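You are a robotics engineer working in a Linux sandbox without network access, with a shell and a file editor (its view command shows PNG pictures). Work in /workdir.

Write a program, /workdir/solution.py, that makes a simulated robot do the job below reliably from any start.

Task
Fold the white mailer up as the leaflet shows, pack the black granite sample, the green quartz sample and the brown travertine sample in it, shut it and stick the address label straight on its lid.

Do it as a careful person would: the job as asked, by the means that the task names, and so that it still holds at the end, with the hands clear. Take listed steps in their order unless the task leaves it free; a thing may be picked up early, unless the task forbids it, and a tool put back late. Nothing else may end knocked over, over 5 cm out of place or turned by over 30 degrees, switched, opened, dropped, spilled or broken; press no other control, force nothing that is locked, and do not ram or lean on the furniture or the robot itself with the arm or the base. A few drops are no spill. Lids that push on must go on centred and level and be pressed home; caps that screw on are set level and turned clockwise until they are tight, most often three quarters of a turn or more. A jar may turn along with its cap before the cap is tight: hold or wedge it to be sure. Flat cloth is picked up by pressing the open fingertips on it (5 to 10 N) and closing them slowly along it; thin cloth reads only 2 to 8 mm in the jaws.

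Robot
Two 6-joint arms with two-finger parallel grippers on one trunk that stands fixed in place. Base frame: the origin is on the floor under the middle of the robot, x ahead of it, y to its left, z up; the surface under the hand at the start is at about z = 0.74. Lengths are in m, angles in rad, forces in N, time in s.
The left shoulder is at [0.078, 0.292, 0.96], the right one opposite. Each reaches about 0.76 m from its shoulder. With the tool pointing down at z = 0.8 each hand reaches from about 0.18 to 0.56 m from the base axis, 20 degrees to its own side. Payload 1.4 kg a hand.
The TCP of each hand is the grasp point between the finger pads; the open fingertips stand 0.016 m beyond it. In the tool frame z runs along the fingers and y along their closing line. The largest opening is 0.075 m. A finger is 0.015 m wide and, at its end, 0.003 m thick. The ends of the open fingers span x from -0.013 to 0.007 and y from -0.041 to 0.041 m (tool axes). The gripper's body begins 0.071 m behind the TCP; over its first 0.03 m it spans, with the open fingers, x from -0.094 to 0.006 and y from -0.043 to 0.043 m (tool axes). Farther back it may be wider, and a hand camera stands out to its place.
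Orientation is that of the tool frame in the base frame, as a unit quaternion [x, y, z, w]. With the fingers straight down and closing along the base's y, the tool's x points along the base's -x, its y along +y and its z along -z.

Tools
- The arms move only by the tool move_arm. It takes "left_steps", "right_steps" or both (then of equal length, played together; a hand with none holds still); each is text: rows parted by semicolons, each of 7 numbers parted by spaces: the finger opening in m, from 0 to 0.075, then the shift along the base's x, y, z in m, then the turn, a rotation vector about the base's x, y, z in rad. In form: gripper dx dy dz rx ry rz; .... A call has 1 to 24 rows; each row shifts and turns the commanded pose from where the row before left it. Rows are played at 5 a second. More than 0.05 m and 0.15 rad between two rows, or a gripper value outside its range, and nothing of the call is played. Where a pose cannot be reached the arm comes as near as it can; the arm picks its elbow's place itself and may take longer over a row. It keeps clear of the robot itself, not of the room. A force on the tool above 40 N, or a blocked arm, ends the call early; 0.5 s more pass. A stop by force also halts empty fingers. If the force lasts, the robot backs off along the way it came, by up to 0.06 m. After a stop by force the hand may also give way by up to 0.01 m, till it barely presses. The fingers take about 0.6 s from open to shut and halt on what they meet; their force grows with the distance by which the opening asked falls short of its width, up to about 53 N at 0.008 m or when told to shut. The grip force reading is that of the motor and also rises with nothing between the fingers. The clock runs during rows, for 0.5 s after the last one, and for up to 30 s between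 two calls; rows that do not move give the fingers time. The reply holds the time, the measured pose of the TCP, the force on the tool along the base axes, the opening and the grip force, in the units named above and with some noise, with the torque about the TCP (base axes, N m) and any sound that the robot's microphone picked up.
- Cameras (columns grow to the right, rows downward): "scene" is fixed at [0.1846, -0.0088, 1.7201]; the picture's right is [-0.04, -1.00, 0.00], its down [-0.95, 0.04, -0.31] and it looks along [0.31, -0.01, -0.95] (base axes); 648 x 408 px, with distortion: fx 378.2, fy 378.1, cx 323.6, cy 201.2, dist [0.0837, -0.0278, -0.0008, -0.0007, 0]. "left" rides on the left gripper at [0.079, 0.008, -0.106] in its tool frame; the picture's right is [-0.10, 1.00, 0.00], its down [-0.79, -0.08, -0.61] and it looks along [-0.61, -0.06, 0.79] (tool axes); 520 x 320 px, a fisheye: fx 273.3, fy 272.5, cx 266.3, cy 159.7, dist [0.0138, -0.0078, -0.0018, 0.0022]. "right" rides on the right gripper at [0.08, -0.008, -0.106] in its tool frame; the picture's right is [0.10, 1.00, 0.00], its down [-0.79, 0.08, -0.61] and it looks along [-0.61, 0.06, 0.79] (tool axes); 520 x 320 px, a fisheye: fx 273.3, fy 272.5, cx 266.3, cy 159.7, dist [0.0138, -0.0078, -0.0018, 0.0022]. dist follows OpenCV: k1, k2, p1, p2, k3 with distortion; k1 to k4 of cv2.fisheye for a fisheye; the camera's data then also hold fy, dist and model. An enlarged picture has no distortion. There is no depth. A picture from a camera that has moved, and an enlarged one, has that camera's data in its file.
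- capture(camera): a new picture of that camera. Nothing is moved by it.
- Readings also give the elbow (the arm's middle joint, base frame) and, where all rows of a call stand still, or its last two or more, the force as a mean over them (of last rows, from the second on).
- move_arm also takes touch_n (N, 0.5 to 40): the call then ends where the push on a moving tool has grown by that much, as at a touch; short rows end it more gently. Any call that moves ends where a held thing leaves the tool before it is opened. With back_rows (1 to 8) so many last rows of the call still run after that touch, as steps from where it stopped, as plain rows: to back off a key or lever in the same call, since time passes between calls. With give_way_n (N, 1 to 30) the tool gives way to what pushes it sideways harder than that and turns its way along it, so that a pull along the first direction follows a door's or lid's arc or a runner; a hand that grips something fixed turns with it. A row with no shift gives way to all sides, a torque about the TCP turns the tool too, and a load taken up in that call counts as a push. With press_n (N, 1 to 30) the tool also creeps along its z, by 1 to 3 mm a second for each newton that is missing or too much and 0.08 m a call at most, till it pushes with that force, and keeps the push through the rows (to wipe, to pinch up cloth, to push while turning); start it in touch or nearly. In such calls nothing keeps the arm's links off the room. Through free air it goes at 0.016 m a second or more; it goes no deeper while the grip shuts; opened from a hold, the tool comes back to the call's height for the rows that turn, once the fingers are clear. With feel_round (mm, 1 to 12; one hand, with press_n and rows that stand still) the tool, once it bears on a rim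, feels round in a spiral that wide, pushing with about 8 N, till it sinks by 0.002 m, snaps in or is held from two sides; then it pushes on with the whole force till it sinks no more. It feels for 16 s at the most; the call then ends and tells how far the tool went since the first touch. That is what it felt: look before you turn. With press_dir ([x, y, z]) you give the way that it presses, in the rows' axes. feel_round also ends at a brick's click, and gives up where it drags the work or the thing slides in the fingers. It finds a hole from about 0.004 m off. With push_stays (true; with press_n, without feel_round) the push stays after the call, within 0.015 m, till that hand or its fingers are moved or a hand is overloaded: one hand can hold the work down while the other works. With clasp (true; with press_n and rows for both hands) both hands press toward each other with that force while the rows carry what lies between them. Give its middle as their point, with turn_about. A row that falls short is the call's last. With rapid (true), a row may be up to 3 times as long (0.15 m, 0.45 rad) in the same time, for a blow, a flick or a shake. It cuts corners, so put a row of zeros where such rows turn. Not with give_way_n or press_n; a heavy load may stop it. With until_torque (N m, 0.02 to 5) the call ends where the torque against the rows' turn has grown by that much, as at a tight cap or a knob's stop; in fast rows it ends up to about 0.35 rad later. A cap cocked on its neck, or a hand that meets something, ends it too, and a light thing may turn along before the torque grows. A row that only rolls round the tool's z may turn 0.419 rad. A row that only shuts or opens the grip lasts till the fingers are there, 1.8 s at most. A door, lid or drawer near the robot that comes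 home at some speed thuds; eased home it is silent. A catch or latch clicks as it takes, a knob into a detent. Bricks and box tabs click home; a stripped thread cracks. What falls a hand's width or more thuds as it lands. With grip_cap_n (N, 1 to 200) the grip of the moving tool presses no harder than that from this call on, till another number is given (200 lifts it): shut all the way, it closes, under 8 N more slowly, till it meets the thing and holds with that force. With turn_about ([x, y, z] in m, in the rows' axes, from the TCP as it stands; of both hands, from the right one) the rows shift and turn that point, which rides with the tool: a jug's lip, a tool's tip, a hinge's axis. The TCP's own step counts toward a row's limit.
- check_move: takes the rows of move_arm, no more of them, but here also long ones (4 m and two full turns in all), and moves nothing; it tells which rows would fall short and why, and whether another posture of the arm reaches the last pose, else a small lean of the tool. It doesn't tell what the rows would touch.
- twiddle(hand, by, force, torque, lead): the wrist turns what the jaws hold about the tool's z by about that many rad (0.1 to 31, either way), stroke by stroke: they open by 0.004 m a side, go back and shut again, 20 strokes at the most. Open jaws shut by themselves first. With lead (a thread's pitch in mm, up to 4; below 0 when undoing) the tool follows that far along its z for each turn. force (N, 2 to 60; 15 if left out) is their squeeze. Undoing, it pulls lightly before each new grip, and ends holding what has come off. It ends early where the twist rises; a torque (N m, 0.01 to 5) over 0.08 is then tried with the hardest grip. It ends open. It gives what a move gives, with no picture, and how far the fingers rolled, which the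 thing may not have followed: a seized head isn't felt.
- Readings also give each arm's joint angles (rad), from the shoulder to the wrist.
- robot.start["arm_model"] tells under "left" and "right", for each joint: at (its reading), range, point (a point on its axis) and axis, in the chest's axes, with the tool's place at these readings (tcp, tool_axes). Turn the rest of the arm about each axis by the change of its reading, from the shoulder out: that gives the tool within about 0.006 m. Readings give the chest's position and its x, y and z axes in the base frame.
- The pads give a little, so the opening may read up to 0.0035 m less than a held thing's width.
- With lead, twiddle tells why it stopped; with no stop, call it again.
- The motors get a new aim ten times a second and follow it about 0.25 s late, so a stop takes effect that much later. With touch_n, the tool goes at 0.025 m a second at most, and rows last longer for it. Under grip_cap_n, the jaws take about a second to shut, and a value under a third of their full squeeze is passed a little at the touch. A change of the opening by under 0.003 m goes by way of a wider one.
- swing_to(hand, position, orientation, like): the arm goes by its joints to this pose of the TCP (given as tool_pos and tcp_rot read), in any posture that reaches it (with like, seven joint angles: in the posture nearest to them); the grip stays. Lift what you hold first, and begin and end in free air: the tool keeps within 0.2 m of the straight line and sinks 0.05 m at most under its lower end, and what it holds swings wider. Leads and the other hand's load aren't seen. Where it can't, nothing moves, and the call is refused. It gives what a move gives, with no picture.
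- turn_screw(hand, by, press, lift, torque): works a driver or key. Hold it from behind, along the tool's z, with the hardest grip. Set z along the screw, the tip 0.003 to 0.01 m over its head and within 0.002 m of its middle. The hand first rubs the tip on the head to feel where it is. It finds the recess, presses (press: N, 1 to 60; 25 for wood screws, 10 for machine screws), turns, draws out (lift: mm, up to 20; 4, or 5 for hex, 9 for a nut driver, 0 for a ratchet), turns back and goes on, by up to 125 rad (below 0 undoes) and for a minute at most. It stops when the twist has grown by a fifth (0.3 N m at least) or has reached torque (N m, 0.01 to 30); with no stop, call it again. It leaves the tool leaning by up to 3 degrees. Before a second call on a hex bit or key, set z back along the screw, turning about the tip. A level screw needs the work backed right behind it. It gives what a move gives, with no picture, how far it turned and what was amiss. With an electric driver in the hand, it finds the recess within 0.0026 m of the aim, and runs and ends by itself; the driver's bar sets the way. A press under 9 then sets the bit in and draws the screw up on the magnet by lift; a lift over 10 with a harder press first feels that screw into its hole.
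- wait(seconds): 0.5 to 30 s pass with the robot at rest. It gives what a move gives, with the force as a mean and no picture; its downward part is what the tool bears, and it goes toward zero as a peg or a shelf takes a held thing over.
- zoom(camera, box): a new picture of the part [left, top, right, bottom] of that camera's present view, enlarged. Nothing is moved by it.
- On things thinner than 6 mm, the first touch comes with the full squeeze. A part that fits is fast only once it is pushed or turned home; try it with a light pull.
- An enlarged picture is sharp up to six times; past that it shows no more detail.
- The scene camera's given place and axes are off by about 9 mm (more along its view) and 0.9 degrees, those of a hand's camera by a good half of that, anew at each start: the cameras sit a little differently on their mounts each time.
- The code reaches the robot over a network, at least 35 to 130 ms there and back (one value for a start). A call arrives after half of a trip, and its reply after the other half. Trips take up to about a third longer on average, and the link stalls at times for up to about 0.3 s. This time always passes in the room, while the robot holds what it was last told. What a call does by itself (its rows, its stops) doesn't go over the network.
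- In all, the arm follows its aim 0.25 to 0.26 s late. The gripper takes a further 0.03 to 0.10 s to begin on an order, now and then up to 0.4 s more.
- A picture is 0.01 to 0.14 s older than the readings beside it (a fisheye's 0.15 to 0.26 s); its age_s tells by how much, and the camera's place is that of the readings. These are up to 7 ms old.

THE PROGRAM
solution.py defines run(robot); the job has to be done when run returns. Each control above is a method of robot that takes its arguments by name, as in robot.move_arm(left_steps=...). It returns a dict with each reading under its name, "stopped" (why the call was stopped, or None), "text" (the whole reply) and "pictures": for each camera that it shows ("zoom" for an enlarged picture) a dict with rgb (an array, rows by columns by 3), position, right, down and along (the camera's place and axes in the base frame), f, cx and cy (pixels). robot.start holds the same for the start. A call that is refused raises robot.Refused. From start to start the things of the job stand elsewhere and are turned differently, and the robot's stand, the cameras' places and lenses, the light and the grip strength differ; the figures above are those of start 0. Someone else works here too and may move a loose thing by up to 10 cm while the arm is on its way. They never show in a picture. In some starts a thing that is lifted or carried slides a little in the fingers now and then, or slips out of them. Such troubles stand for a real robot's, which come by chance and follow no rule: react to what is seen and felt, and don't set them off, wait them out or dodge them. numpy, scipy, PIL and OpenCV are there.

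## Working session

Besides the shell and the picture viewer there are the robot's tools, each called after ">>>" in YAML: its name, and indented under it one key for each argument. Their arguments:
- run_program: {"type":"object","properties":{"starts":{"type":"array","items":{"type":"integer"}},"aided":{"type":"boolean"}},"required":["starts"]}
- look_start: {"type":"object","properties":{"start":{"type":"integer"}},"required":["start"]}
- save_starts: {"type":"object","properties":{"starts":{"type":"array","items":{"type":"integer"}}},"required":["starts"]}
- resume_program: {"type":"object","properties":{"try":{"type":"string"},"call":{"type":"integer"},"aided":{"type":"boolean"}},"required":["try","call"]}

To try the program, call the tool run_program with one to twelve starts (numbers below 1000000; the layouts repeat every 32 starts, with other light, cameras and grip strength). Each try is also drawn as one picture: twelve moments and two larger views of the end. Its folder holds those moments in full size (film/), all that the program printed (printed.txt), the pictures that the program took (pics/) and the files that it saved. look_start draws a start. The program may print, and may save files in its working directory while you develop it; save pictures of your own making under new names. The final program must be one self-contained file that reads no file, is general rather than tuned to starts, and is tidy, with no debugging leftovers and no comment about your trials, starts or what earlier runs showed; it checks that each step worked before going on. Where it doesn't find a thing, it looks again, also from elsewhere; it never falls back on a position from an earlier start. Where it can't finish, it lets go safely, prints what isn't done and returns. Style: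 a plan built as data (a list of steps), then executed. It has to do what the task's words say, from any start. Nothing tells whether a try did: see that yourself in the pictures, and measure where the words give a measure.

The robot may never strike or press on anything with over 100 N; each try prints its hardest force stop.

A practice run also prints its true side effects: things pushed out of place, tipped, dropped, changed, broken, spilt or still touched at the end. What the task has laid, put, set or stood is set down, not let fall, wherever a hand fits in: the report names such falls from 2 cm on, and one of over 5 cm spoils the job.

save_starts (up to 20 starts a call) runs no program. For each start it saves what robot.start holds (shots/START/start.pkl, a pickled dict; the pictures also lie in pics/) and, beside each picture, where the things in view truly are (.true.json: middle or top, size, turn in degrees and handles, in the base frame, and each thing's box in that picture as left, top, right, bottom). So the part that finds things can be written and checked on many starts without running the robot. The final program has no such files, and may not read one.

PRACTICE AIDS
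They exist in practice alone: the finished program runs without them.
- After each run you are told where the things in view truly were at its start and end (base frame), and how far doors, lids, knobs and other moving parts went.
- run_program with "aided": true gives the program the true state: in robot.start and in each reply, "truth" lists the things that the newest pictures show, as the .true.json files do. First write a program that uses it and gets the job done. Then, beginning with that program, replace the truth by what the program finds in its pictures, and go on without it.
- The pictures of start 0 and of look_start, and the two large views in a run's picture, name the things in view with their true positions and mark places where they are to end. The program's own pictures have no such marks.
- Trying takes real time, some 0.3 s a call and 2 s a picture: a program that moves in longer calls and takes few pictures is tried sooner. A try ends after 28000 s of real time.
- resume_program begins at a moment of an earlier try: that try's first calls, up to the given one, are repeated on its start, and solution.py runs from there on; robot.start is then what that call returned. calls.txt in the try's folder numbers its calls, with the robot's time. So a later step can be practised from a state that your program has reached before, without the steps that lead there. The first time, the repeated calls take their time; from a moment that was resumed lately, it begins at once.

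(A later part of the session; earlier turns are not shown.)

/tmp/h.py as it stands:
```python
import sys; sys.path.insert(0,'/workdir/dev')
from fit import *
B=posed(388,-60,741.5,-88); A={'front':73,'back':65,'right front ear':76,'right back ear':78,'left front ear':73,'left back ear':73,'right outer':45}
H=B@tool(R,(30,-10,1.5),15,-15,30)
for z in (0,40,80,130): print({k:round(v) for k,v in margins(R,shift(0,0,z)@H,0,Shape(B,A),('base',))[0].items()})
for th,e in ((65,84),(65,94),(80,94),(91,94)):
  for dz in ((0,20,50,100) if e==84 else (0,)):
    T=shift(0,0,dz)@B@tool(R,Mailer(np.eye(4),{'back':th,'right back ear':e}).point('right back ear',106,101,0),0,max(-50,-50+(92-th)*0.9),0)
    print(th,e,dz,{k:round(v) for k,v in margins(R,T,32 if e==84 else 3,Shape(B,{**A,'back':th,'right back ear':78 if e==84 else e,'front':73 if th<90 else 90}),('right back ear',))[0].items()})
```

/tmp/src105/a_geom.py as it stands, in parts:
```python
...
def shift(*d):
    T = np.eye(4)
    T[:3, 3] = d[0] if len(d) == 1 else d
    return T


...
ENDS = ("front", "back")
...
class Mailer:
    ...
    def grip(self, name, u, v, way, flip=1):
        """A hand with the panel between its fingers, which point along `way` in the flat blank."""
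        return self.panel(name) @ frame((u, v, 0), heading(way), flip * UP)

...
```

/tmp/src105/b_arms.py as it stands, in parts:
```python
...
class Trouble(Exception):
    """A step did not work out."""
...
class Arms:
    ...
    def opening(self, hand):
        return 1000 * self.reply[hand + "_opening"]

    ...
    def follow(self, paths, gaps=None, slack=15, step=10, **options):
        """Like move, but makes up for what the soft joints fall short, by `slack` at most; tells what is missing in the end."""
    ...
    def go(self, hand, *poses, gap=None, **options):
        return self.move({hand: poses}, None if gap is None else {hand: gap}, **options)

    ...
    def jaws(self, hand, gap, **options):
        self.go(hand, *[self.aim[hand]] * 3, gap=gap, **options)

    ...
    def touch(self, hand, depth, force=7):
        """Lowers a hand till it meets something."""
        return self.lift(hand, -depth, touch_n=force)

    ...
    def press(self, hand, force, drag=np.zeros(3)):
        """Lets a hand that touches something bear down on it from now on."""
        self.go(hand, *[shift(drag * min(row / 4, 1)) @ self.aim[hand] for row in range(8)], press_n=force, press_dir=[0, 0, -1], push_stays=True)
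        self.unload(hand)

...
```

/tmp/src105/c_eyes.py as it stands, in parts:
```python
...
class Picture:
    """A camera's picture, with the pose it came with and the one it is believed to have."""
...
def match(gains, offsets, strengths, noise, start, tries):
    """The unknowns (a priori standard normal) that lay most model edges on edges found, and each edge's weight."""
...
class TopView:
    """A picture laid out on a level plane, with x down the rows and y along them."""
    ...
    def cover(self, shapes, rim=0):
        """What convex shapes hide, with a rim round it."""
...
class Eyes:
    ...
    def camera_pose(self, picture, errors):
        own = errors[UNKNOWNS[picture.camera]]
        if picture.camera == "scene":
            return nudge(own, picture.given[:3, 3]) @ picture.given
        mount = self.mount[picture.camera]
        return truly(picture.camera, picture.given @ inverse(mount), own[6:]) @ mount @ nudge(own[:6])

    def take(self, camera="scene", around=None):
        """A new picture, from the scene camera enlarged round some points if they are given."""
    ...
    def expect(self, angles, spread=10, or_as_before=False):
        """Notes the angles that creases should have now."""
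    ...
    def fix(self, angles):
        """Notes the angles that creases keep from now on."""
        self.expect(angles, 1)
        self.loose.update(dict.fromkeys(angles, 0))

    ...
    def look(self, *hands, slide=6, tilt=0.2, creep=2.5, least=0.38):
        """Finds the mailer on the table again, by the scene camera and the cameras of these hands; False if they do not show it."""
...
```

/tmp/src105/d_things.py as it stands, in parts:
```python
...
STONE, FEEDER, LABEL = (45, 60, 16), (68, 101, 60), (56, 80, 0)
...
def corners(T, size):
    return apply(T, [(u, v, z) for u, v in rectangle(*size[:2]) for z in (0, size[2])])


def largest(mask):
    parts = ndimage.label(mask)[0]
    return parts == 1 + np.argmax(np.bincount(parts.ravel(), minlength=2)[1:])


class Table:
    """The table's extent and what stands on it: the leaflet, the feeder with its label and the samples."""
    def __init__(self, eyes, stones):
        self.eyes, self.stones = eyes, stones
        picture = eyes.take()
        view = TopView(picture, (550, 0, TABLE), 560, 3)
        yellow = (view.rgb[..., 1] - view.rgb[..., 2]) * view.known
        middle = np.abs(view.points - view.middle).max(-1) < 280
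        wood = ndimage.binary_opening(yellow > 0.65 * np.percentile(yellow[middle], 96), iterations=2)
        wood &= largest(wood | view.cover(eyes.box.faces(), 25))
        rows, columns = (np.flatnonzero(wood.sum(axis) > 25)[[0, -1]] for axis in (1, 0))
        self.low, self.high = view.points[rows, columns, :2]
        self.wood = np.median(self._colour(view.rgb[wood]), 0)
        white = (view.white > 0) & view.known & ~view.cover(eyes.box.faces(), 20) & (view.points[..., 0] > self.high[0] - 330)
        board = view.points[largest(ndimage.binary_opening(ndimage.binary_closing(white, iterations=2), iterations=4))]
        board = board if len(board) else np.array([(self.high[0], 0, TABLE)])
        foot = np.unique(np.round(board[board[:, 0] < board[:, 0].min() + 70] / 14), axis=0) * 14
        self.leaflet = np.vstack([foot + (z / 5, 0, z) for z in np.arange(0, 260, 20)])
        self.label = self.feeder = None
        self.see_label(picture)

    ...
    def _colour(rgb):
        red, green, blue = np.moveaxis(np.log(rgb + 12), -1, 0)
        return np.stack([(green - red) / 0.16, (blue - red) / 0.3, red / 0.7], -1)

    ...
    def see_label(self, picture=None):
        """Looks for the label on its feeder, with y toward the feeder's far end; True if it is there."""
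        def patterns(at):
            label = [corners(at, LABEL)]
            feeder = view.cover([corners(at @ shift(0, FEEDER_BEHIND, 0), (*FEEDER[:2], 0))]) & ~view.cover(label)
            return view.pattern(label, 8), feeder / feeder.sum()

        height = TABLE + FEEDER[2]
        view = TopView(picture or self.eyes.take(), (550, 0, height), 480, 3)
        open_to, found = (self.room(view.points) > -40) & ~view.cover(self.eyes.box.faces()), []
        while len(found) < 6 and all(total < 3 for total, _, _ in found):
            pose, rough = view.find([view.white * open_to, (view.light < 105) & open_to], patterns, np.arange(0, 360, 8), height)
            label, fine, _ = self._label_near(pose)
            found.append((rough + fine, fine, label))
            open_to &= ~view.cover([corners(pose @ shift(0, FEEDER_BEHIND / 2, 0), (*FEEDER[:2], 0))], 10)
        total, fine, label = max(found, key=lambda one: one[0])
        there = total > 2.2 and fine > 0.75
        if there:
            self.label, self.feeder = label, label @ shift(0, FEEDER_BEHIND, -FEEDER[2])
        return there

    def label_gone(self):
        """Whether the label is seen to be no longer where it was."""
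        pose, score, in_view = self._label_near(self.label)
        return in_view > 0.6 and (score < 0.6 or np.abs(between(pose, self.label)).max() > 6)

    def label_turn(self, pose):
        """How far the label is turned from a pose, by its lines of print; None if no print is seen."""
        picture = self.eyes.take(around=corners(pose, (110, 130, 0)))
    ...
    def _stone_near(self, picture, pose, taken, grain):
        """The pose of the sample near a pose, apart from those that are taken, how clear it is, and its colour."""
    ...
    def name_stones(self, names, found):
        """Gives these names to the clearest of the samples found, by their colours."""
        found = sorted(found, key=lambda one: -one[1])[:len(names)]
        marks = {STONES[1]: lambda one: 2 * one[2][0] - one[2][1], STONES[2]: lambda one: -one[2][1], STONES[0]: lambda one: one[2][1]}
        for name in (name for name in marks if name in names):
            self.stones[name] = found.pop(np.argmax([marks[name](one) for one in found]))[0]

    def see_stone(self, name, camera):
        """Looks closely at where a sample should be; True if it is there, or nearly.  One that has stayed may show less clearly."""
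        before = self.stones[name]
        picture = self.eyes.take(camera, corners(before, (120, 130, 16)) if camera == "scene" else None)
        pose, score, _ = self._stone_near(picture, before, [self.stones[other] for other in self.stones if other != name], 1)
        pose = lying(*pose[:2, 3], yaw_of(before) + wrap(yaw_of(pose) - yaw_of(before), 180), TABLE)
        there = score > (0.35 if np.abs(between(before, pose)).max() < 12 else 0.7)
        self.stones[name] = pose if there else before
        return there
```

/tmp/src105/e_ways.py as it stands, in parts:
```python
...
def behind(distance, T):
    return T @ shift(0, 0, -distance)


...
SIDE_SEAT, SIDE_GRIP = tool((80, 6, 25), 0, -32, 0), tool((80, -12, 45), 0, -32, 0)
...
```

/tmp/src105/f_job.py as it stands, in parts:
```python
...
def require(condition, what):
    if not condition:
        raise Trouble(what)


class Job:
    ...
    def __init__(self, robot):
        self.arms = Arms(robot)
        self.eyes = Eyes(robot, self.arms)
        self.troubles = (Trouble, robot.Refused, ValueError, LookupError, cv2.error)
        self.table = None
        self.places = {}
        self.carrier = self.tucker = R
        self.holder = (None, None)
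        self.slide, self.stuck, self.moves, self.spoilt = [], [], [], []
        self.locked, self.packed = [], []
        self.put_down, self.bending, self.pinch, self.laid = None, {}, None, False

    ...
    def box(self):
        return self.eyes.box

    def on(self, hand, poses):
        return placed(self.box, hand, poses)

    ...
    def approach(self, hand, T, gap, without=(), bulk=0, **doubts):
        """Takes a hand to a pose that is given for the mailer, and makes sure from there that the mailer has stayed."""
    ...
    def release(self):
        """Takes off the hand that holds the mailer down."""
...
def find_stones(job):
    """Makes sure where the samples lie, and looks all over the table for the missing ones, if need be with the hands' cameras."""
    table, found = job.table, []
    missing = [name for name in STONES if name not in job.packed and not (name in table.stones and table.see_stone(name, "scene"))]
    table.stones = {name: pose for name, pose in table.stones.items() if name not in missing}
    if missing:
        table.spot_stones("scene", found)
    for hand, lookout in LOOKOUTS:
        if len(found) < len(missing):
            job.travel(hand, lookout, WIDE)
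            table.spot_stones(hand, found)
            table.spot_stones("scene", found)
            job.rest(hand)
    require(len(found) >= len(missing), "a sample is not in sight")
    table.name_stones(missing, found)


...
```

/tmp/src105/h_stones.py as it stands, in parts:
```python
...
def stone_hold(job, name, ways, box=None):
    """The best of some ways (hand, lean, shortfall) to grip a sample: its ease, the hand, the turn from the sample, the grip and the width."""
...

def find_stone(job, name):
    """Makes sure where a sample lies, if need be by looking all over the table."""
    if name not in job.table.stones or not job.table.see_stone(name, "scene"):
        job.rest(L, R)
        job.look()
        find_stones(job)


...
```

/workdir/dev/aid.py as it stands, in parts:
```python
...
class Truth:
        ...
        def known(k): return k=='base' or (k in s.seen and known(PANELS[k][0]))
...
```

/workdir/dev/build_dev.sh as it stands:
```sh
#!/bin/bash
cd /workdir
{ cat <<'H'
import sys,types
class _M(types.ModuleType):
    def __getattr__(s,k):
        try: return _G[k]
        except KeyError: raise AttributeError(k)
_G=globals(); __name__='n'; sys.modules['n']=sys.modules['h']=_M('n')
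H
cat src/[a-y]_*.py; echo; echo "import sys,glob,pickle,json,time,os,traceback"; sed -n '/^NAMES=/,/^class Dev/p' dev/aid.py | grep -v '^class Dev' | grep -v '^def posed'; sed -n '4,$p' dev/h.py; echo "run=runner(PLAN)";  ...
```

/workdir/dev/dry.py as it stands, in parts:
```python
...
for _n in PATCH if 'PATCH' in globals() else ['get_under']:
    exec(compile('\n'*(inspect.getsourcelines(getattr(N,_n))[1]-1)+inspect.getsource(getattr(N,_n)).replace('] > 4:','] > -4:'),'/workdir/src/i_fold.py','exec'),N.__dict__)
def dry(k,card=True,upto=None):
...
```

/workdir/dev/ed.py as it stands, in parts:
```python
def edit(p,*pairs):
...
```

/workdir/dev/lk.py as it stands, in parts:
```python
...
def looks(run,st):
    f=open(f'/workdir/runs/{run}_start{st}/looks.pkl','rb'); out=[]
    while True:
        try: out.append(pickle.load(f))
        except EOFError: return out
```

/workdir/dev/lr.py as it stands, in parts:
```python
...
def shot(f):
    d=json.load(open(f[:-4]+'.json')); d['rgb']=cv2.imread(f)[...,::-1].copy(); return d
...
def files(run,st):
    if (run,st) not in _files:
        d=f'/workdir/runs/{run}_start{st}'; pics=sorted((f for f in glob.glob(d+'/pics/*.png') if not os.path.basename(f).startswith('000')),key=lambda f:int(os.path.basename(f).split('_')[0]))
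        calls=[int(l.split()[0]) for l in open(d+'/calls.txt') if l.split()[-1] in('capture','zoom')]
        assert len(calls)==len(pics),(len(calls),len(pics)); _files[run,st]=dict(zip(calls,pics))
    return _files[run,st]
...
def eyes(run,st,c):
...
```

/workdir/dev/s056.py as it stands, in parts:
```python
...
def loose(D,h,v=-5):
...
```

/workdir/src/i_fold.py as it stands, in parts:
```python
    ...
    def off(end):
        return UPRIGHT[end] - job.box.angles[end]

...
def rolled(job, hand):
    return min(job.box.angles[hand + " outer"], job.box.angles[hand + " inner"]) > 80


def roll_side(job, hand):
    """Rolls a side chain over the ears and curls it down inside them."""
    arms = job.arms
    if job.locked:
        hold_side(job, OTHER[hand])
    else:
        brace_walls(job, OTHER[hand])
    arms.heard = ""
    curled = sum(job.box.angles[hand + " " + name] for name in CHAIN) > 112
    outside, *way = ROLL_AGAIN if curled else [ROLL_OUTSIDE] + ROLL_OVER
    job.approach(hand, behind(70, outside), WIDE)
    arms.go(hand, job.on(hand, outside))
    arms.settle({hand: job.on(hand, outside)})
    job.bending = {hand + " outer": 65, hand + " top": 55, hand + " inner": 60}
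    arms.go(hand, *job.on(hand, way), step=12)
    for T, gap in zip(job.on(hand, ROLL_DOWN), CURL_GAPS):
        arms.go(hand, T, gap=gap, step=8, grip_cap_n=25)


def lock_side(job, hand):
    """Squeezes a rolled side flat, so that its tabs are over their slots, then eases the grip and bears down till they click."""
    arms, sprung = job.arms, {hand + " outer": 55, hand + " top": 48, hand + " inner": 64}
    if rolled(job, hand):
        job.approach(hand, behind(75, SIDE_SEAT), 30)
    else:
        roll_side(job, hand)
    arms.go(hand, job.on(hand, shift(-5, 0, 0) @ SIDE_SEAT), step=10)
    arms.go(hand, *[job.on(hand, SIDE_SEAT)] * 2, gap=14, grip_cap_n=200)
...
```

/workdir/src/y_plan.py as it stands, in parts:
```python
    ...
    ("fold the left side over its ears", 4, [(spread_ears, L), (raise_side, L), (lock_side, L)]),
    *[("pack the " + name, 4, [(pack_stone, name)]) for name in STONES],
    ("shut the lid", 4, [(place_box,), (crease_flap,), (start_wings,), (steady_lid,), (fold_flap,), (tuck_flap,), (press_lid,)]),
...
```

```bash
cd /workdir; sed -n '/^class Picture/,/^class Eyes/p' src/c_eyes.py | head -150; sed -n '/    def take/,/^    def [a-s]/p' src/c_eyes.py; head -c 600 runs/105_start162/pics/497_zoom.json; head -30 dev/lr.py
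```

```text
class Picture:
    """A camera's picture, with the pose it came with and the one it is believed to have."""

    def __init__(self, shot, camera="scene"):
        self.shot, self.camera = shot, camera
        self.pose = self.given = np.eye(4)
        self.given[:3] = np.column_stack([shot["right"], shot["down"], shot["along"], 1000 * np.array(shot["position"])])
        self.free = np.pad(np.full(np.array(shot["rgb"].shape[:2]) - 6, 255, np.uint8), 3)
        self.rgb = cv2.GaussianBlur(shot["rgb"].astype(np.float32), (0, 0), 0.7)
        logs = np.log(self.rgb + 12)
        self.layers = np.dstack([logs[..., 2] - logs[..., 0], logs[..., 2], self.rgb.max(2)])
        bright = self.rgb[..., 2] >= np.percentile(self.rgb[..., 2], 88)
        self.white = min(np.median(self.layers[bright][:, 0]), -0.05)

    def pixels(self, points):
        """Where points appear."""
        shot, P = self.shot, apply(inverse(self.pose), points)
        k = np.r_[shot.get("dist", []), np.zeros(5)]
        if shot.get("model") == "fisheye":
            off = np.hypot(P[..., :1], P[..., 1:2]) + 1e-9
            angle = np.minimum(np.arctan2(off, P[..., 2:]), 1.4)
            xy = P[..., :2] / off * angle * np.polyval([*k[3::-1], 1], angle ** 2)
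        else:
            xy = P[..., :2] / np.maximum(P[..., 2:], 1)
            square = np.minimum((xy ** 2).sum(-1, keepdims=True), 2)
            xy = xy * (np.polyval([k[4], k[1], k[0], 1], square) + 2 * xy @ k[[3, 2], None]) + square * k[[3, 2]]
        return xy * (shot["f"], shot.get("fy", shot["f"])) + (shot["cx"], shot["cy"])

    def blot(self, hand, balls):
        """Marks what the balls of an arm hide."""
        radii = RADII * (0.8 if hand == self.camera else 1.1)
        for part in HAND_PARTS if hand == self.camera else ():
            cv2.fillConvexPoly(self.free, cv2.convexHull(self.pixels(balls[part]).astype(np.int32)), 0)
        depths = apply(inverse(self.pose), balls)[:, 2]
        distances = np.linalg.norm(balls - self.pose[:3, 3], axis=1)
        for pixel, radius, depth, distance in zip(self.pixels(balls), radii, depths, distances):
            if depth > radius + 15:
                cv2.circle(self.free, tuple(int(c) for c in pixel), int(self.shot["f"] * radius / distance), 0, -1)

    def shows(self, pixels):
        return self.sample(self.free, pixels) > 200

    def sample(self, image, pixels):
        spots = np.clip(pixels, -9, 9999).astype(np.float32).reshape(len(pixels), -1, 2)
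        values = cv2.remap(image, spots, None, cv2.INTER_LINEAR, borderMode=cv2.BORDER_REPLICATE)
        return values.reshape(pixels.shape[:-1] + image.shape[2:])

    def edges_near(self, pixels, normals, reach, plain, steep):
        """For each pixel the offsets along its normal and the strengths of the likeliest edges of a white face.

        A `plain` edge leads to something darker or more coloured, any other to more white card.
        A `steep` face may lie in the shade and take on the table's colour.
        """
        span = int(min(reach.max(), 60)) + 3
        offsets = np.arange(-span, span + 1.0)
        lines = pixels[:, None] + offsets[:, None] * normals[:, None]
        along = normals[:, None, ::-1] * (1, -1)
        tint, light, top = np.moveaxis(np.mean([self.sample(self.layers, lines + t * along) for t in (-3, -1, 1, 3)], 0), -1, 0)
        drop = lambda values: np.roll(values, 1, 1) - np.roll(values, -1, 1)
        white = np.clip((tint - self.white + 0.32) / 0.12, 0, 1) * (top > 70)
        white = np.maximum(white, 0.8 * steep[:, None] * np.clip((tint - self.white + 0.75) / 0.12, 0, 1) * (top > 40))
        white = np.maximum(np.roll(white, 2, 1), np.roll(white, -2, 1) * ~plain[:, None])
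        step = np.where(plain[:, None], np.maximum(drop(tint) / 0.1, 0) + np.maximum(drop(light), -drop(light) * steep[:, None]) / 0.4,
                        np.abs(drop(tint)) / 0.2 + np.abs(drop(light)) / 0.2)
        before, after = np.roll(step, 1, 1), np.roll(step, -1, 1)
        peaks = (step >= before) & (step > after) & (np.abs(offsets) <= np.minimum(reach, span - 3)[:, None])
        beside_black = np.minimum(np.roll(top, -3, 1), np.roll(top, -6, 1)) < 60
        strength = peaks * white * step ** 2 / (0.25 + step ** 2) * np.where(beside_black, 0.3, 1) * self.shows(lines)
        best = np.argsort(-strength, 1)[:, :5]
        exact = offsets + (after - before) / np.maximum(2 * (2 * step - before - after), 1e-6)
        return np.take_along_axis(exact, best, 1), np.take_along_axis(strength, best, 1)


def match(gains, offsets, strengths, noise, start, tries):
    """The unknowns (a priori standard normal) that lay most model edges on edges found, and each edge's weight."""
    spread = np.linalg.norm(gains, axis=1)
    z = start + np.random.default_rng(0).normal(size=(tries, len(start))) * np.linspace(0, 1.2, tries)[:, None]
    for share in (0.6, 0.4, 0.3, 0.2, 0.12, 0.07, 0.04, 0.02, 0, 0):
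        width = noise + share * np.minimum(spread, np.abs(offsets).max() / 3)
        likely = strengths * np.exp(-0.5 * ((offsets - ((z - start) @ gains.T)[..., None]) / width[:, None]) ** 2)
        total = likely.sum(-1) + 1e-9
        weights = total / (total + 0.15) / (width ** 2 * 8)
        aims = (likely * offsets).sum(-1) / total + gains @ start
        weighted = gains.T * weights[:, None]
        z = np.linalg.solve(weighted @ gains + np.eye(len(start)), weighted @ aims[..., None])[..., 0]
    best = np.argmax(np.log(1 + total / 0.15).sum(1) / 8 - (z ** 2).sum(1) / 2)
    return z[best], weights[best], total[best]


def rim_of(name):
    """Points on a panel's rim, the way out at each, and the crease that it lies on, if any."""
    outline = np.array(PANELS[name][3], float)
    points = along_outline(outline, 4)
    sides = np.roll(points, -1, 0) - points
    points, out = points + sides / 2, np.cross(sides, UP) / np.linalg.norm(sides, axis=1)[:, None]
    creases = np.full(len(points), "", object)
    for other, (parent, _, _, around) in PANELS.items():
        if name == parent or other == PANELS[name][0]:
            creases[inside(around, points + out, 0)] = other if name == parent else name
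    u, v = np.abs(points[:, :2]).T
    plain = ~((name == "front") & (u < 12) & (v > 125)) & ~((u > 236) & (v > 17) & (v < 39))
    return points[plain], out[plain], creases[plain]


RIMS = {name: rim_of(name) for name in PANELS}


def card_before(panels, eye, points):
    """How far before each point the line of sight first meets a panel; -inf where it meets none."""
    first = np.full(len(points), -np.inf)
    for name, T in panels.items():
        a, b = apply(inverse(T), eye), apply(inverse(T), points)
        share = a[2] / (a[2] - b[:, 2] + 1e-9)
        hit = (share > 0) & inside(PANELS[name][3], a + share[:, None] * (b - a))
        first = np.where(hit, np.maximum(first, (1 - share) * np.linalg.norm(b - a, axis=1)), first)
    return first


def mailer_edges(box, eye):
    """The edges of white faces that can be seen: points, directions, ways out, whether plain, and panel names."""
    panels = {name: box.panel(name) for name in PANELS}
    found = []
    for name, (points, out, creases) in RIMS.items():
        if name.endswith("ear") and box.angles[name.split()[0] + " inner"] > 80:
            continue
        T = panels[name]
        sight = apply(inverse(T), eye) - points
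        sight /= np.linalg.norm(sight, axis=1)[:, None]
        face = np.sign(sight[0, 2]) * UP
        cut = (creases == "") & ((sight * out).sum(1) > 0.25)
        near = cut | (np.abs(sight[:, 2]) > 0.06) & np.array([not crease or box.angles[crease] > 35 for crease in creases])
        away = (out - cut[:, None] * face) @ T[:3, :3].T
        for keep, side in ((near, 1), (cut & (T[2, 2] < 0.9), -1)):
            found.append([part[keep] for part in (apply(T, points + side * face * CARD / 2), np.cross(UP, out) @ T[:3, :3].T, side * away,
                                                  cut, (creases != "") & (face[2] > 0), np.full(len(points), name, object))])
    points, ways, away, cut, hollow, names = (np.concatenate(part) for part in zip(*found))
    across = np.cross(points - eye, ways)
    broadside = np.linalg.norm(across, axis=1) > 0.45 * np.linalg.norm(points - eye, axis=1)
    across *= (np.sign((across * away).sum(1)) / np.linalg.norm(across, axis=1))[:, None]
    within, here, beyond = (card_before(panels, eye, points + off * across) for off in (-3, 0, 5))
    seen = broadside & np.isfinite(within) & (here < 3) & (cut | (beyond < 10)) & ~(hollow & np.isfinite(beyond))
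    plain = cut | ~np.isfinite(beyond)
    seen &= plain | (np.abs(beyond) > 4)
    return points[seen], ways[seen], across[seen], plain[seen], names[seen]


def edge_ways(layers, faint):
    """The cosine and sine of twice the way of each edge in an image, faded out where the edge is faint."""
    down, right = np.gradient(cv2.GaussianBlur(layers.astype(np.float32), (0, 0), 0.8).reshape(*layers.shape[:2], -1), axis=(0, 1))
    return np.array([(down ** 2 - right ** 2).sum(2), (2 * down * right).sum(2)]) / ((down ** 2 + right ** 2).sum(2) + faint ** 2)
    def take(self, camera="scene", around=None):
        """A new picture, from the scene camera enlarged round some points if they are given."""
        if around is None:
            picture = Picture(self.robot.capture(camera=camera)["pictures"][camera], camera)
        else:
            self.whole.pose = self.camera_pose(self.whole, self.errors)
            pixels, size = self.whole.pixels(around), np.array(self.whole.rgb.shape[1::-1])
            low = np.clip(pixels.min(0) - 16, 0, size - 40)
            high = np.clip(pixels.max(0) + 16, low + 39, size - 1)
            picture = Picture(self.robot.zoom(camera="scene", box=[int(c) for c in (*low, *high)])["pictures"]["zoom"])
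        picture.pose = self.camera_pose(picture, self.errors)
        for hand in SIDE:
            picture.blot(hand, self.arms.balls(hand))
        return picture

    def _edges(self, picture, box):
        """The mailer's edges in view: points, pixels, normals, pixels moved per mm, whether plain or steep, and panel names."""
        points, ways, across, plain, names = mailer_edges(box, picture.pose[:3, 3])
        pixels = picture.pixels(points)
        normals = (picture.pixels(points + 0.1 * ways) - pixels)[:, ::-1] * (1, -1)
        normals /= np.linalg.norm(normals, axis=1)[:, None] + 1e-12
        scale = ((picture.pixels(points + 0.1 * across) - pixels) * normals).sum(1, keepdims=True) / 0.1
        seen, steep = picture.shows(pixels), np.isin(names, [name for name in PANELS if abs(box.panel(name)[2, 2]) < 0.5])
        return [part[seen] for part in (points, pixels, normals * np.sign(scale), np.abs(scale) * across, plain, steep, names)]

    def _gains(self, picture, box, errors, points, slopes, names):
        """How far each edge moves in the picture with each of the unknowns."""
        def turning(axis, about):
            return (np.cross(np.radians(axis), points - about) * slopes).sum(1)

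        gains = np.zeros((len(points), len(errors)))
        gains[:, :3] = slopes @ box.pose[:3, :3]
        gains[:, 3:6] = np.transpose([turning(axis, box.pose[:3, 3]) for axis in box.pose[:3, :3].T])
        for i, crease in enumerate(CREASES, 6):
            _, at, out, _ = PANELS[crease]
            moved = np.isin(names, [name for name in PANELS if hangs_on(name, crease)])
            gains[:, i] = moved * turning(box.panel(crease)[:3, :3] @ (out[1], -out[0], 0), box.point(crease, *at))
        here = self.camera_pose(picture, errors)
        for i in np.arange(len(errors))[UNKNOWNS[picture.camera]]:
            step = between(here, self.camera_pose(picture, errors + 0.01 * np.eye(len(errors))[i])) / 0.01
            gains[:, i] = -slopes @ step[:3] - turning(step[3:], here[:3, 3])
        return gains

    def _fit(self, pictures):
        """The mailer, errors and doubt that the pictures lead to, and the share of the edges that they bear out."""
        count = len(self.errors)
        root = np.linalg.cholesky(self.doubt + 1e-9 * np.eye(count))
        z = np.zeros(count + 6 * len(pictures))

        def state():
            change = root @ z[:count]
            angles = {name: self.box.angles[name] + more for name, more in zip(CREASES, change[UNKNOWNS["creases"]])}
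            return Mailer(self.box.pose @ nudge(change[:6]), angles), self.errors + change

        for tries, reach in ((48, 2.5), (16, 1), (1, 0.3), (1, 0.1)):
            box, errors = state()
            rows = []
            for k, picture in enumerate(pictures):
                own = slice(count + 6 * k, count + 6 * k + 6)
                shake = np.repeat((0.3, 0.01) if picture.camera == "scene" else (0.8, 0.2), 3)
                pose = self.camera_pose(picture, errors)
                picture.pose = nudge(z[own] * shake, pose[:3, 3]) @ pose
                points, pixels, normals, slopes, plain, steep, names = self._edges(picture, box)
                if len(points) >= 20:
                    gains = np.zeros((len(points), len(z)))
                    gains[:, :count] = self._gains(picture, box, errors, points, slopes, names) @ root
                    gains[:, own] = -np.c_[slopes, np.cross(points - pose[:3, 3], np.radians(slopes))] * shake
                    found = picture.edges_near(pixels, normals, 4 + reach * np.linalg.norm(gains, axis=1), plain, steep)
                    rows.append((gains, *found, np.hypot(0.7, 0.5 * np.linalg.norm(slopes, axis=1)), plain))
            if not rows:
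                return self.box, self.errors, self.doubt, 0.0
            gains, offsets, strengths, noise, plain = (np.concatenate(part) for part in zip(*rows))
            _, sizes, basis = np.linalg.svd(gains, full_matrices=False)
            basis = basis[sizes > 0.05]
            found, weights, agreement = match(gains @ basis.T, offsets, strengths, noise, basis @ z, tries)
            z = found @ basis
        left = np.linalg.inv((gains.T * weights) @ gains + np.eye(len(z)))[:count, :count]
        return *state(), root @ left @ root.T, np.sum(agreement[plain] > 0.2) / (plain.sum() + 8)

    def _likeness(self, pictures, box, panels):
        """How well the pictures bear out some of the panels."""
        total = 0
        for picture in pictures:
            _, pixels, normals, slopes, plain, steep, names = self._edges(picture, box)
            own = np.isin(names, panels)
            if own.any():
                width = 1 + 1.3 * np.linalg.norm(slopes[own], axis=1)
                offsets, strengths = picture.edges_near(pixels[own], normals[own], 3 * width, plain[own], steep[own])
                likely = (strengths * np.exp(-0.5 * (offsets / width[:, None]) ** 2)).max(1)
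                total += np.sum((likely - 0.4) * np.where(plain[own], 1, 0.3))
        return total

    def _scan(self):
        """Like _fit for the hands' pictures and a new one, after trying out the angles of the creases that were worked on."""
        self.close_up = self.take(around=self.box.points())
        pictures = self.pictures + [self.close_up]
        left = sorted(self.changed, key=CREASES.index)
        while left:
            crease, box = left.pop(0), self._fit(pictures)[0]
            angles, expected = self.changed[crease]
            panels = [name for name in PANELS if hangs_on(name, crease) and not any(hangs_on(name, other) for other in left)]
            scores = [self._likeness(pictures, box.bent({crease: angle}), panels) for angle in angles]
            self.box = self.box.bent({crease: angles[np.argmax(np.maximum(scores, 0) - np.minimum(np.abs(angles - expected) / 8, 4))]})
        return self._fit(pictures)

    def _accept(self, box, errors, doubt):
        self.box, self.errors, self.doubt = box, errors, doubt
        for hand in SIDE:
            self.arms.correct(hand, errors[UNKNOWNS[hand]][6:])

    def _forget(self, index, spread):
        self.doubt[index], self.doubt[:, index] = 0, 0
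        self.doubt[index, index] = np.square(spread)

    def expect(self, angles, spread=10, or_as_before=False):
{"position": [0.2406, 0.1226, 1.7523], "right": [0.0381, -0.9993, 0.0], "down": [-0.9782, -0.0373, -0.2044], "along": [0.2042, 0.0078, -0.9789], "f": 1371.3, "cx": -125.7, "cy": 165.8, "age_s": 0.114}"""replay of recorded looks: from lr import *"""
from n import *
import os,re as _re
from lk import looks
def shot(f):
    d=json.load(open(f[:-4]+'.json')); d['rgb']=cv2.imread(f)[...,::-1].copy(); return d
_files={}
def files(run,st):
    if (run,st) not in _files:
        d=f'/workdir/runs/{run}_start{st}'; pics=sorted((f for f in glob.glob(d+'/pics/*.png') if not os.path.basename(f).startswith('000')),key=lambda f:int(os.path.basename(f).split('_')[0]))
        calls=[int(l.split()[0]) for l in open(d+'/calls.txt') if l.split()[-1] in('capture','zoom')]
        assert len(calls)==len(pics),(len(calls),len(pics)); _files[run,st]=dict(zip(calls,pics))
    return _files[run,st]
class FakeArms:
    def __init__(s,b): s.b=b
    def balls(s,h): return s.b[h]
    def correct(s,*a): pass
def eyes(run,st,c):
    e=Eyes.__new__(Eyes); e.arms=FakeArms(c['balls']); e.box=c['box']; e.errors=c['errors'].copy(); e.doubt=c['doubt'].astype(float); e.doubt=(e.doubt+e.doubt.T)/2+1e-6*np.eye(64); e.changed=dict(c['changed']); e.mount=c['mount']; e.pictures=[]
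    F=[files(run,st)[k] for k in range(c['n0']+1,c['n']+1)]
    def take(camera='scene',around=None):
        want='zoom' if around is not None else camera; f=[x for x in F if x.endswith(want+'.png')]
        if not f: raise KeyError(want)
        p=Picture(shot(f[0]),camera); p.file=f[0]; p.pose=e.camera_pose(p,e.errors)
        for h in SIDE: p.blot(h,c['balls'][h])
        return p
    e.take=take
    if not any(x.endswith('scene.png') for x in F): e.search_round=lambda *y:None
    return e
def overlay(e,P,box,scale=2):
```

```bash
cd /workdir/dev; cat > /tmp/q.py <<'E'
from ed import edit
edit('src/d_things.py',
('self.eyes, self.stones = eyes, stones','self.eyes, self.stones, self.colours = eyes, stones, {}'),
('''        pose, score, _ = self._stone_near(picture, before,''','''        pose, score, colour = self._stone_near(picture, before,'''),
('''        self.stones[name] = pose if there else before
        return there
''','''        if there:
            self.stones[name], self.colours[name] = pose, colour + self.wood
        return there

    def in_box(self, name):
        """Whether the inside of the open mailer shows a patch of a sample's colour."""
        inside = corners(self.eyes.box.pose @ shift(0, 0, 2 * STONE[2]), (140, 95, 0))
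        view = TopView(self.eyes.take(around=inside), inside.mean(0), 95, 1.5)
        alike = np.linalg.norm(self._colour(view.rgb) - self.colours.get(name, 99), axis=-1) < 0.9
        return largest(ndimage.binary_opening(alike & view.known & view.cover([inside]), iterations=3)).sum() * view.grain ** 2 > 700
'''))
edit('src/f_job.py',
('''    require(len(found) >= len(missing), "a sample is not in sight")
    table.name_stones(missing, found)
''','''    if len(found) < len(missing) and job.locked:
        job.packed += [name for name in missing if table.in_box(name)]
        missing = [name for name in missing if name not in job.packed]
    require(len(found) >= len(missing), "a sample is not in sight")
    table.name_stones(missing, found)
'''),
('''if need be with the hands' cameras."""
    table, found''','''if need be with the hands' cameras.

    One that has slipped from the fingers may also lie in the mailer.
    """
    table, found'''),
('''self.put_down, self.bending, self.pinch, self.laid = None, {}, None, False''','''self.put_down, self.bending, self.rolling, self.pinch, self.laid = None, {}, None, None, False'''))
edit('src/h_stones.py',
('''    if name not in job.table.stones or not job.table.see_stone(name, "scene"):''','''    if name not in job.packed and not (name in job.table.stones and job.table.see_stone(name, "scene")):'''),
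('''    find_stone(job, name)
    if stone_hold(job, name, reaching''','''    find_stone(job, name)
    if name in job.packed:
        return
    if stone_hold(job, name, reaching'''))
edit('src/y_plan.py',('("pack the " + name, 4,','("pack the " + name, 6,'))
edit('src/i_fold.py',
('''    arms.heard = ""
''','''    arms.heard, job.rolling = "", hand
'''),
(('def lock_side(job, hand):',None),'''def clicked(job, hand):
    return job.rolling == hand and "click" in job.arms.heard


def seat_side(job, hand):
    """Squeezes a rolled side flat, so that its tabs are over their slots, then eases the grip and bears down till they click."""
    arms, sprung = job.arms, {hand + " outer": 55, hand + " top": 48, hand + " inner": 64}
    if rolled(job, hand):
        job.approach(hand, behind(75, SIDE_SEAT), 30)
    else:
        roll_side(job, hand)
    arms.go(hand, job.on(hand, shift(-5, 0, 0) @ SIDE_SEAT), step=10)
    arms.go(hand, *[job.on(hand, SIDE_SEAT)] * 2, gap=14, grip_cap_n=200)
    job.bending = {hand + " outer": 90, hand + " top": 75, hand + " inner": 102}
    for out in (4, 8):
        arms.jaws(hand, 0, grip_cap_n=200)
        if arms.opening(hand) < 12:
            break
        arms.jaws(hand, 30)
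        arms.follow({hand: [job.on(hand, shift(out, 0, 0) @ SIDE_SEAT)]}, slack=12)
    for first, ease in ((True, 7), (False, 4), (False, 12), (False, 7)):
        arms.grip(hand, 5, 12, "the side")
        job.bending = sprung
        job.eyes.expect({hand + " outer": 90, hand + " top": 70, hand + " inner": 109, **{hand + " %s ear" % end: 90 for end in ENDS}}, 2)
        arms.jaws(hand, 0, grip_cap_n=ease)
        if first:
            arms.touch(hand, 30, 10)
        arms.press(hand, 18)
        if clicked(job, hand):
            job.bending = {}
            arms.grip(hand, 5, 12, "the side")
            job.release()
            job.holder = (hand, "side")
            return
        if job.locked:
            job.release()
        arms.jaws(hand, 16)
    raise Trouble("the %s side has not clicked home" % hand)


def lock_side(job, hand):
    """Seats a side, unless its tabs were heard to click while some trouble broke the work off."""
    if not clicked(job, hand):
        seat_side(job, hand)
    job.eyes.fix({hand + " outer": 90, hand + " top": 88, hand + " inner": 92, **{hand + " %s ear" % end: 90 for end in ENDS}})
    job.eyes.loose.update(dict.fromkeys(ENDS, 0.4))
    job.locked.append(hand)
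    if job.holder[0] != hand:
        job.look(slide=15)
'''))
E
python3 - < /tmp/q.py; cd ..; sed -n '/    def expect(/,/^    def see_front/p' src/c_eyes.py; sed -n '/^class TopView/,/    def find/p' src/c_eyes.py; grep -n "lock_side\|heard" dev/h.py dev/dry.py
```

```text
    def expect(self, angles, spread=10, or_as_before=False):
        """Notes the angles that creases should have now."""
        for crease, angle in angles.items():
            self._forget(6 + CREASES.index(crease), spread)
            if or_as_before:
                low, high = sorted((angle, self.box.angles[crease]))
                self.changed[crease] = np.arange(max(low - 15, -10), min(high + 25, 96 if crease in ENDS else 180), 2.5), angle
        self.box = self.box.bent(angles)

    def fix(self, angles):
        """Notes the angles that creases keep from now on."""
        self.expect(angles, 1)
        self.loose.update(dict.fromkeys(angles, 0))

    def expect_pose(self, pose, slide, twist, tilt=0.2):
        self.box = self.box.at(pose)
        self._forget(np.arange(6), (slide, slide, 1.5 * tilt, tilt, tilt, twist))

    def search(self):
        """Looks for the blank all over the table."""
        view = TopView(self.take(), (500, 0, TABLE + CARD), 480, 4)
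        pose, _ = view.find([view.white], lambda at: [view.pattern(self.box.at(at).faces(), 30)], np.arange(0, 360, 5), TABLE + CARD / 2)
        self.expect_pose(pose, 15, 4)

    def search_round(self, pose, reach, twist):
        """Looks for the mailer round a pose."""
        def patterns(at):
            faces = self.box.at(at).faces()
            return [view.pattern(faces, 30) / 2] + view.outline(faces)

        view = TopView(self.take(), pose[:3, 3], 480, 4)
        fields = [view.grey, *edge_ways(np.dstack([100 * view.tint, 30 * np.log(view.light + 12)]), 3)]
        self.expect_pose(view.find(fields, patterns, yaw_of(pose) + np.arange(-twist, twist + 1, 5), pose[2, 3], reach)[0], 18, 4)

    def look(self, *hands, slide=6, tilt=0.2, creep=2.5, least=0.38):
        """Finds the mailer on the table again, by the scene camera and the cameras of these hands; False if they do not show it."""
        before = lying(*self.box.pose[:2, 3], yaw_of(self.box.pose))
        self.box = self.box.at(before)
        self._forget([2, 3, 4], 0)
        self.doubt[:22, :22] += np.diag(np.r_[slide, slide, 1.5 * tilt, tilt, tilt, slide / 2, creep * np.array(list(self.loose.values()))] ** 2)
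        self.pictures = [self.take(hand) for hand in hands]
        prior = self.box, self.errors, self.doubt.copy()
        found = self._scan()
        for enough, reach, twist in ((0.6, 130, 40), (least, 250, 180)):
            if found[-1] < enough:
                self.search_round(before, reach, twist)
                found = max(found, self._scan(), key=lambda fit: fit[-1] + 0.05 * (fit is found))
        self.support = found[-1]
        if self.support < least:
            self._accept(*prior)
            return False
        self._accept(*found[:-1])
        self.changed = {}
        return True

    def see_front(self):
class TopView:
    """A picture laid out on a level plane, with x down the rows and y along them."""

    def __init__(self, picture, middle, reach, grain):
        self.middle, self.grain, self.eye = np.array(middle, float), grain, picture.pose[:3, 3]
        self.half = int(reach / grain)
        self.points = self.middle + grain * np.mgrid[-self.half:self.half + 1, -self.half:self.half + 1, :1].transpose(1, 2, 3, 0)[:, :, 0]
        pixels = picture.pixels(self.points)
        self.known = picture.shows(pixels)
        self.rgb = picture.sample(picture.rgb, pixels)
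        self.tint, _, self.light = np.moveaxis(picture.sample(picture.layers, pixels), -1, 0)
        self.grey = np.clip((self.tint - picture.white + 0.22) / 0.08, -1, 1)
        self.white = np.where(self.light > 85, self.grey, -1)

    def cover(self, shapes, rim=0):
        """What convex shapes hide, with a rim round it."""
        mask = np.zeros(self.known.shape, np.uint8)
        for points in shapes:
            rays = points - self.eye
            spots = (self.eye + rays * (self.middle[2] - self.eye[2]) / np.minimum(rays[:, 2:], -20) - self.middle) / self.grain + self.half
            cv2.fillConvexPoly(mask, cv2.convexHull(np.round(16 * spots[:, 1::-1]).astype(np.int32)), 1, shift=4)
        return cv2.distanceTransform(1 - mask, cv2.DIST_L2, 5) * self.grain <= rim if rim else mask > 0

    def pattern(self, shapes, rim):
        """Positive on the shapes and negative round them."""
        within = self.cover(shapes)
        around = self.cover(shapes, rim) & ~within
        return within / within.sum() - around / around.sum()

    def outline(self, shapes):
        """Two patterns that go with the fields of edge_ways."""
        ways = edge_ways(self.cover(shapes), 1)
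        ways *= np.hypot(*ways) > 0.01
        return list(ways / np.hypot(*ways).sum())

    def find(self, fields, patterns, yaws, height, reach=np.inf):
dev/h.py:66:            if 'heard' in s.reply['text']: log('   ',re.search('heard.*',s.reply['text'])[0][:60])
```

```bash
cd /workdir/dev; cat > /tmp/q.py <<'E'
from ed import edit
edit('src/i_fold.py',
('''        if clicked(job, hand):
            job.bending = {}
            arms.grip''','''        if clicked(job, hand):
            arms.grip'''),
(('def lock_side(job, hand):',None),'''def lock_side(job, hand):
    """Seats a side; it counts as locked once its tabs were heard, even if some trouble has broken the work off."""
    try:
        if not clicked(job, hand):
            seat_side(job, hand)
    finally:
        if clicked(job, hand) and hand not in job.locked:
            job.bending = {}
            job.eyes.fix({hand + " outer": 90, hand + " top": 88, hand + " inner": 92, **{hand + " %s ear" % end: 90 for end in ENDS}})
            job.eyes.loose.update(dict.fromkeys(ENDS, 0.4))
            job.locked.append(hand)
'''))
E
python3 - < /tmp/q.py; cat > ib.py <<'E'
from lr import *
import re
for st in sys.argv[1:]:
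    log=open(f'/workdir/runs/105_start{st}/log.txt').read().split('\n'); Fs=files('105',st); Ls=looks('105',st)
    Ls=list(Ls.values()) if isinstance(Ls,dict) else Ls
    marks={m[2]:int(m[1]) for l in log if (m:=re.match(r'\[(\d+) .*== (70|80|90|100) ',l))}
    t=Table.__new__(Table); t.colours={}
    c0=[c for c in Ls if c['n']<=marks['70']][-1]; e=eyes('105',st,c0)
    for l in log:
        m=re.match(r'\[(\d+) .*stone (\w+) (scene|left|right) True \((-?\d+) (-?\d+)',l)
        if m and int(m[1])>marks['70']:
            p=Picture(shot(Fs[int(m[1])]),m[3]); p.pose=e.camera_pose(p,e.errors)
            v=TopView(p,(float(m[4]),float(m[5]),756),60,1); col=t._colour(v.rgb); r=np.linalg.norm(v.points-v.middle,axis=-1)
            wood=np.median(col[(r>45)&v.known],0)
            if m[3]=='scene': W=wood
            t.colours[m[2]]=np.median(col[r<18],0)-wood+W
    out=[]
    for a,b in (('70','80'),('80','90'),('90','100'),('100',None)):
        cs=[c for c in Ls if c['n']>marks[a] and (b is None or c['n']<=marks[b])]; c=cs[0] if b is None else cs[-1]
        e=eyes('105',st,c); t.eyes=e
        ins=corners(e.box.pose @ shift(0,0,32),(140,95,0)); view=TopView(e.take(around=ins),ins.mean(0),95,1.5); r=[]
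        for n in ('black','green','brown'):
            alike=np.linalg.norm(t._colour(view.rgb)-t.colours[n],axis=-1)<0.9
            r.append('%4d'%(largest(ndimage.binary_opening(alike&view.known&view.cover([ins]),iterations=3)).sum()*2.25))
        out.append(a+':'+' '.join(r)+' (%.1f)'%view.known[view.cover([ins])].mean())
    print(st,' | '.join(out))
E
python3 ib.py 160 165 167 168 169 170 171 172 173 188
```

```text
160 70:2227    0    0 (1.0) | 80:2657    0    0 (0.2) | 90: 387    0    0 (0.2) | 100: 391    0    0 (0.2)
165 70:2799    0    0 (0.3) | 80:3213    0    0 (0.3) | 90:2472    0    0 (0.3) | 100:2637    0    0 (0.2)
167 70:   0    0    0 (0.0) | 80:   0    0    0 (0.0) | 90:   0    0    0 (0.0) | 100:   0    0    0 (0.0)
168 70:   0    0    0 (0.1) | 80:   0 2281    0 (1.0) | 90: 247  227    0 (0.6) | 100: 184    0  810 (0.5)
169 70:  56    0    0 (0.1) | 80:  87    0    0 (0.1) | 90:  99    0    0 (0.1) | 100:  56    0    0 (0.1)
170 70:2724    0    0 (0.4) | 80: 711    0    0 (0.4) | 90: 420    0    0 (0.4) | 100: 171    0    0 (0.3)
171 70:   0    0    0 (0.3) | 80:   0    0    0 (0.3) | 90:  56    0    0 (0.3) | 100:   0    0    0 (0.2)
172 70: 576    0    0 (0.1) | 80: 454    0    0 (0.1) | 90: 486    0    0 (0.1) | 100: 562    0    0 (0.1)
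173 70: 222    0    0 (0.5) | 80: 108    0    0 (0.5) | 90: 159  200    0 (0.5) | 100:   0    0    0 (0.4)
188 70:  56    0    0 (0.4) | 80:1145    0    0 (0.4) | 90:   0  378    0 (0.4) | 100:   0  472    0 (0.3)
```

```bash
cd /workdir; awk '/== 70 /{p=1} /== 90 /{p=0} p' runs/105_start160/log.txt | grep -v "     [LR] (" | cut -c1-130; cd dev; python3 dry.py 1 2 6 2>&1 | tail -8 | cut -c1-250
```

```text
[293 522s] == 70 pack_stone black granite sample cpu35 wall1456
[296 526s] stone black scene True (387 243) 
[299 535s] stone black left True (386 245) 
[308 549s] look l 0.67  (396 -78 -95) front=85 back=86 flap=2 LO=90 LT=87 LI=91 LBE=90 LFE=90 RO=90 RT=88 RI=92 RBE=90 RFE=90
[315 561s] ck 80
[315 561s] == 80 pack_stone green quartz sample cpu38 wall1531
[316 561s] stone green scene True (555 266) 
[318 568s] stone green left True (557 268) 
[325 580s]     heard: thud
[325 580s] TROUBLE stopped in row 15 (left hand): the held thing left the tool; the commanded pose is now the measured one pack_st
[328 584s] look  0.75  (397 -77 -95) front=85 back=85 flap=3 LO=90 LT=88 LI=91 LBE=90 LFE=90 LW=2 RO=90 RT=88 RI=92 RBE=90 RFE=90
[328 584s] == 80 pack_stone green quartz sample cpu41 wall1574
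[329 584s] stone green scene False (557 268) 
[330 584s] look  0.80  (397 -78 -95) front=85 back=85 flap=3 LO=90 LT=88 LI=91 LBE=90 LFE=90 LW=2 RO=90 RT=88 RI=92 RBE=90 RFE=90
[331 584s] stone green scene False (557 268) 
[332 584s] stone brown scene True (619 149) 
[335 590s] stone green left True (431 126) 
[344 601s] look l 0.62  (398 -79 -95) front=85 back=86 flap=2 LO=90 LT=88 LI=91 LBE=90 LFE=90 RO=90 RT=88 RI=91 RBE=90 RFE=90
[351 612s] ck 90
== 2 r l calls 407 t 796 cpu 37 
   35 leaveblank:199R=thing3
   104 foldflap:125L=arm10 foldflap:125R=arm10
== 6 l l calls 407 t 802 cpu 31 
   51 rollside:368R=thing4 rollside:369R=thing4
   104 foldflap:125L=arm10 foldflap:125R=arm10
```

```bash
cd /workdir/dev; ./build_dev.sh; rm -rf /tmp/src106; cp -r ../src /tmp/src106; cd ..; python3 -c "
import ast;ast.parse(open('solution.py').read())"; tail -1 solution.py
```

```text
run=runner(PLAN)
```

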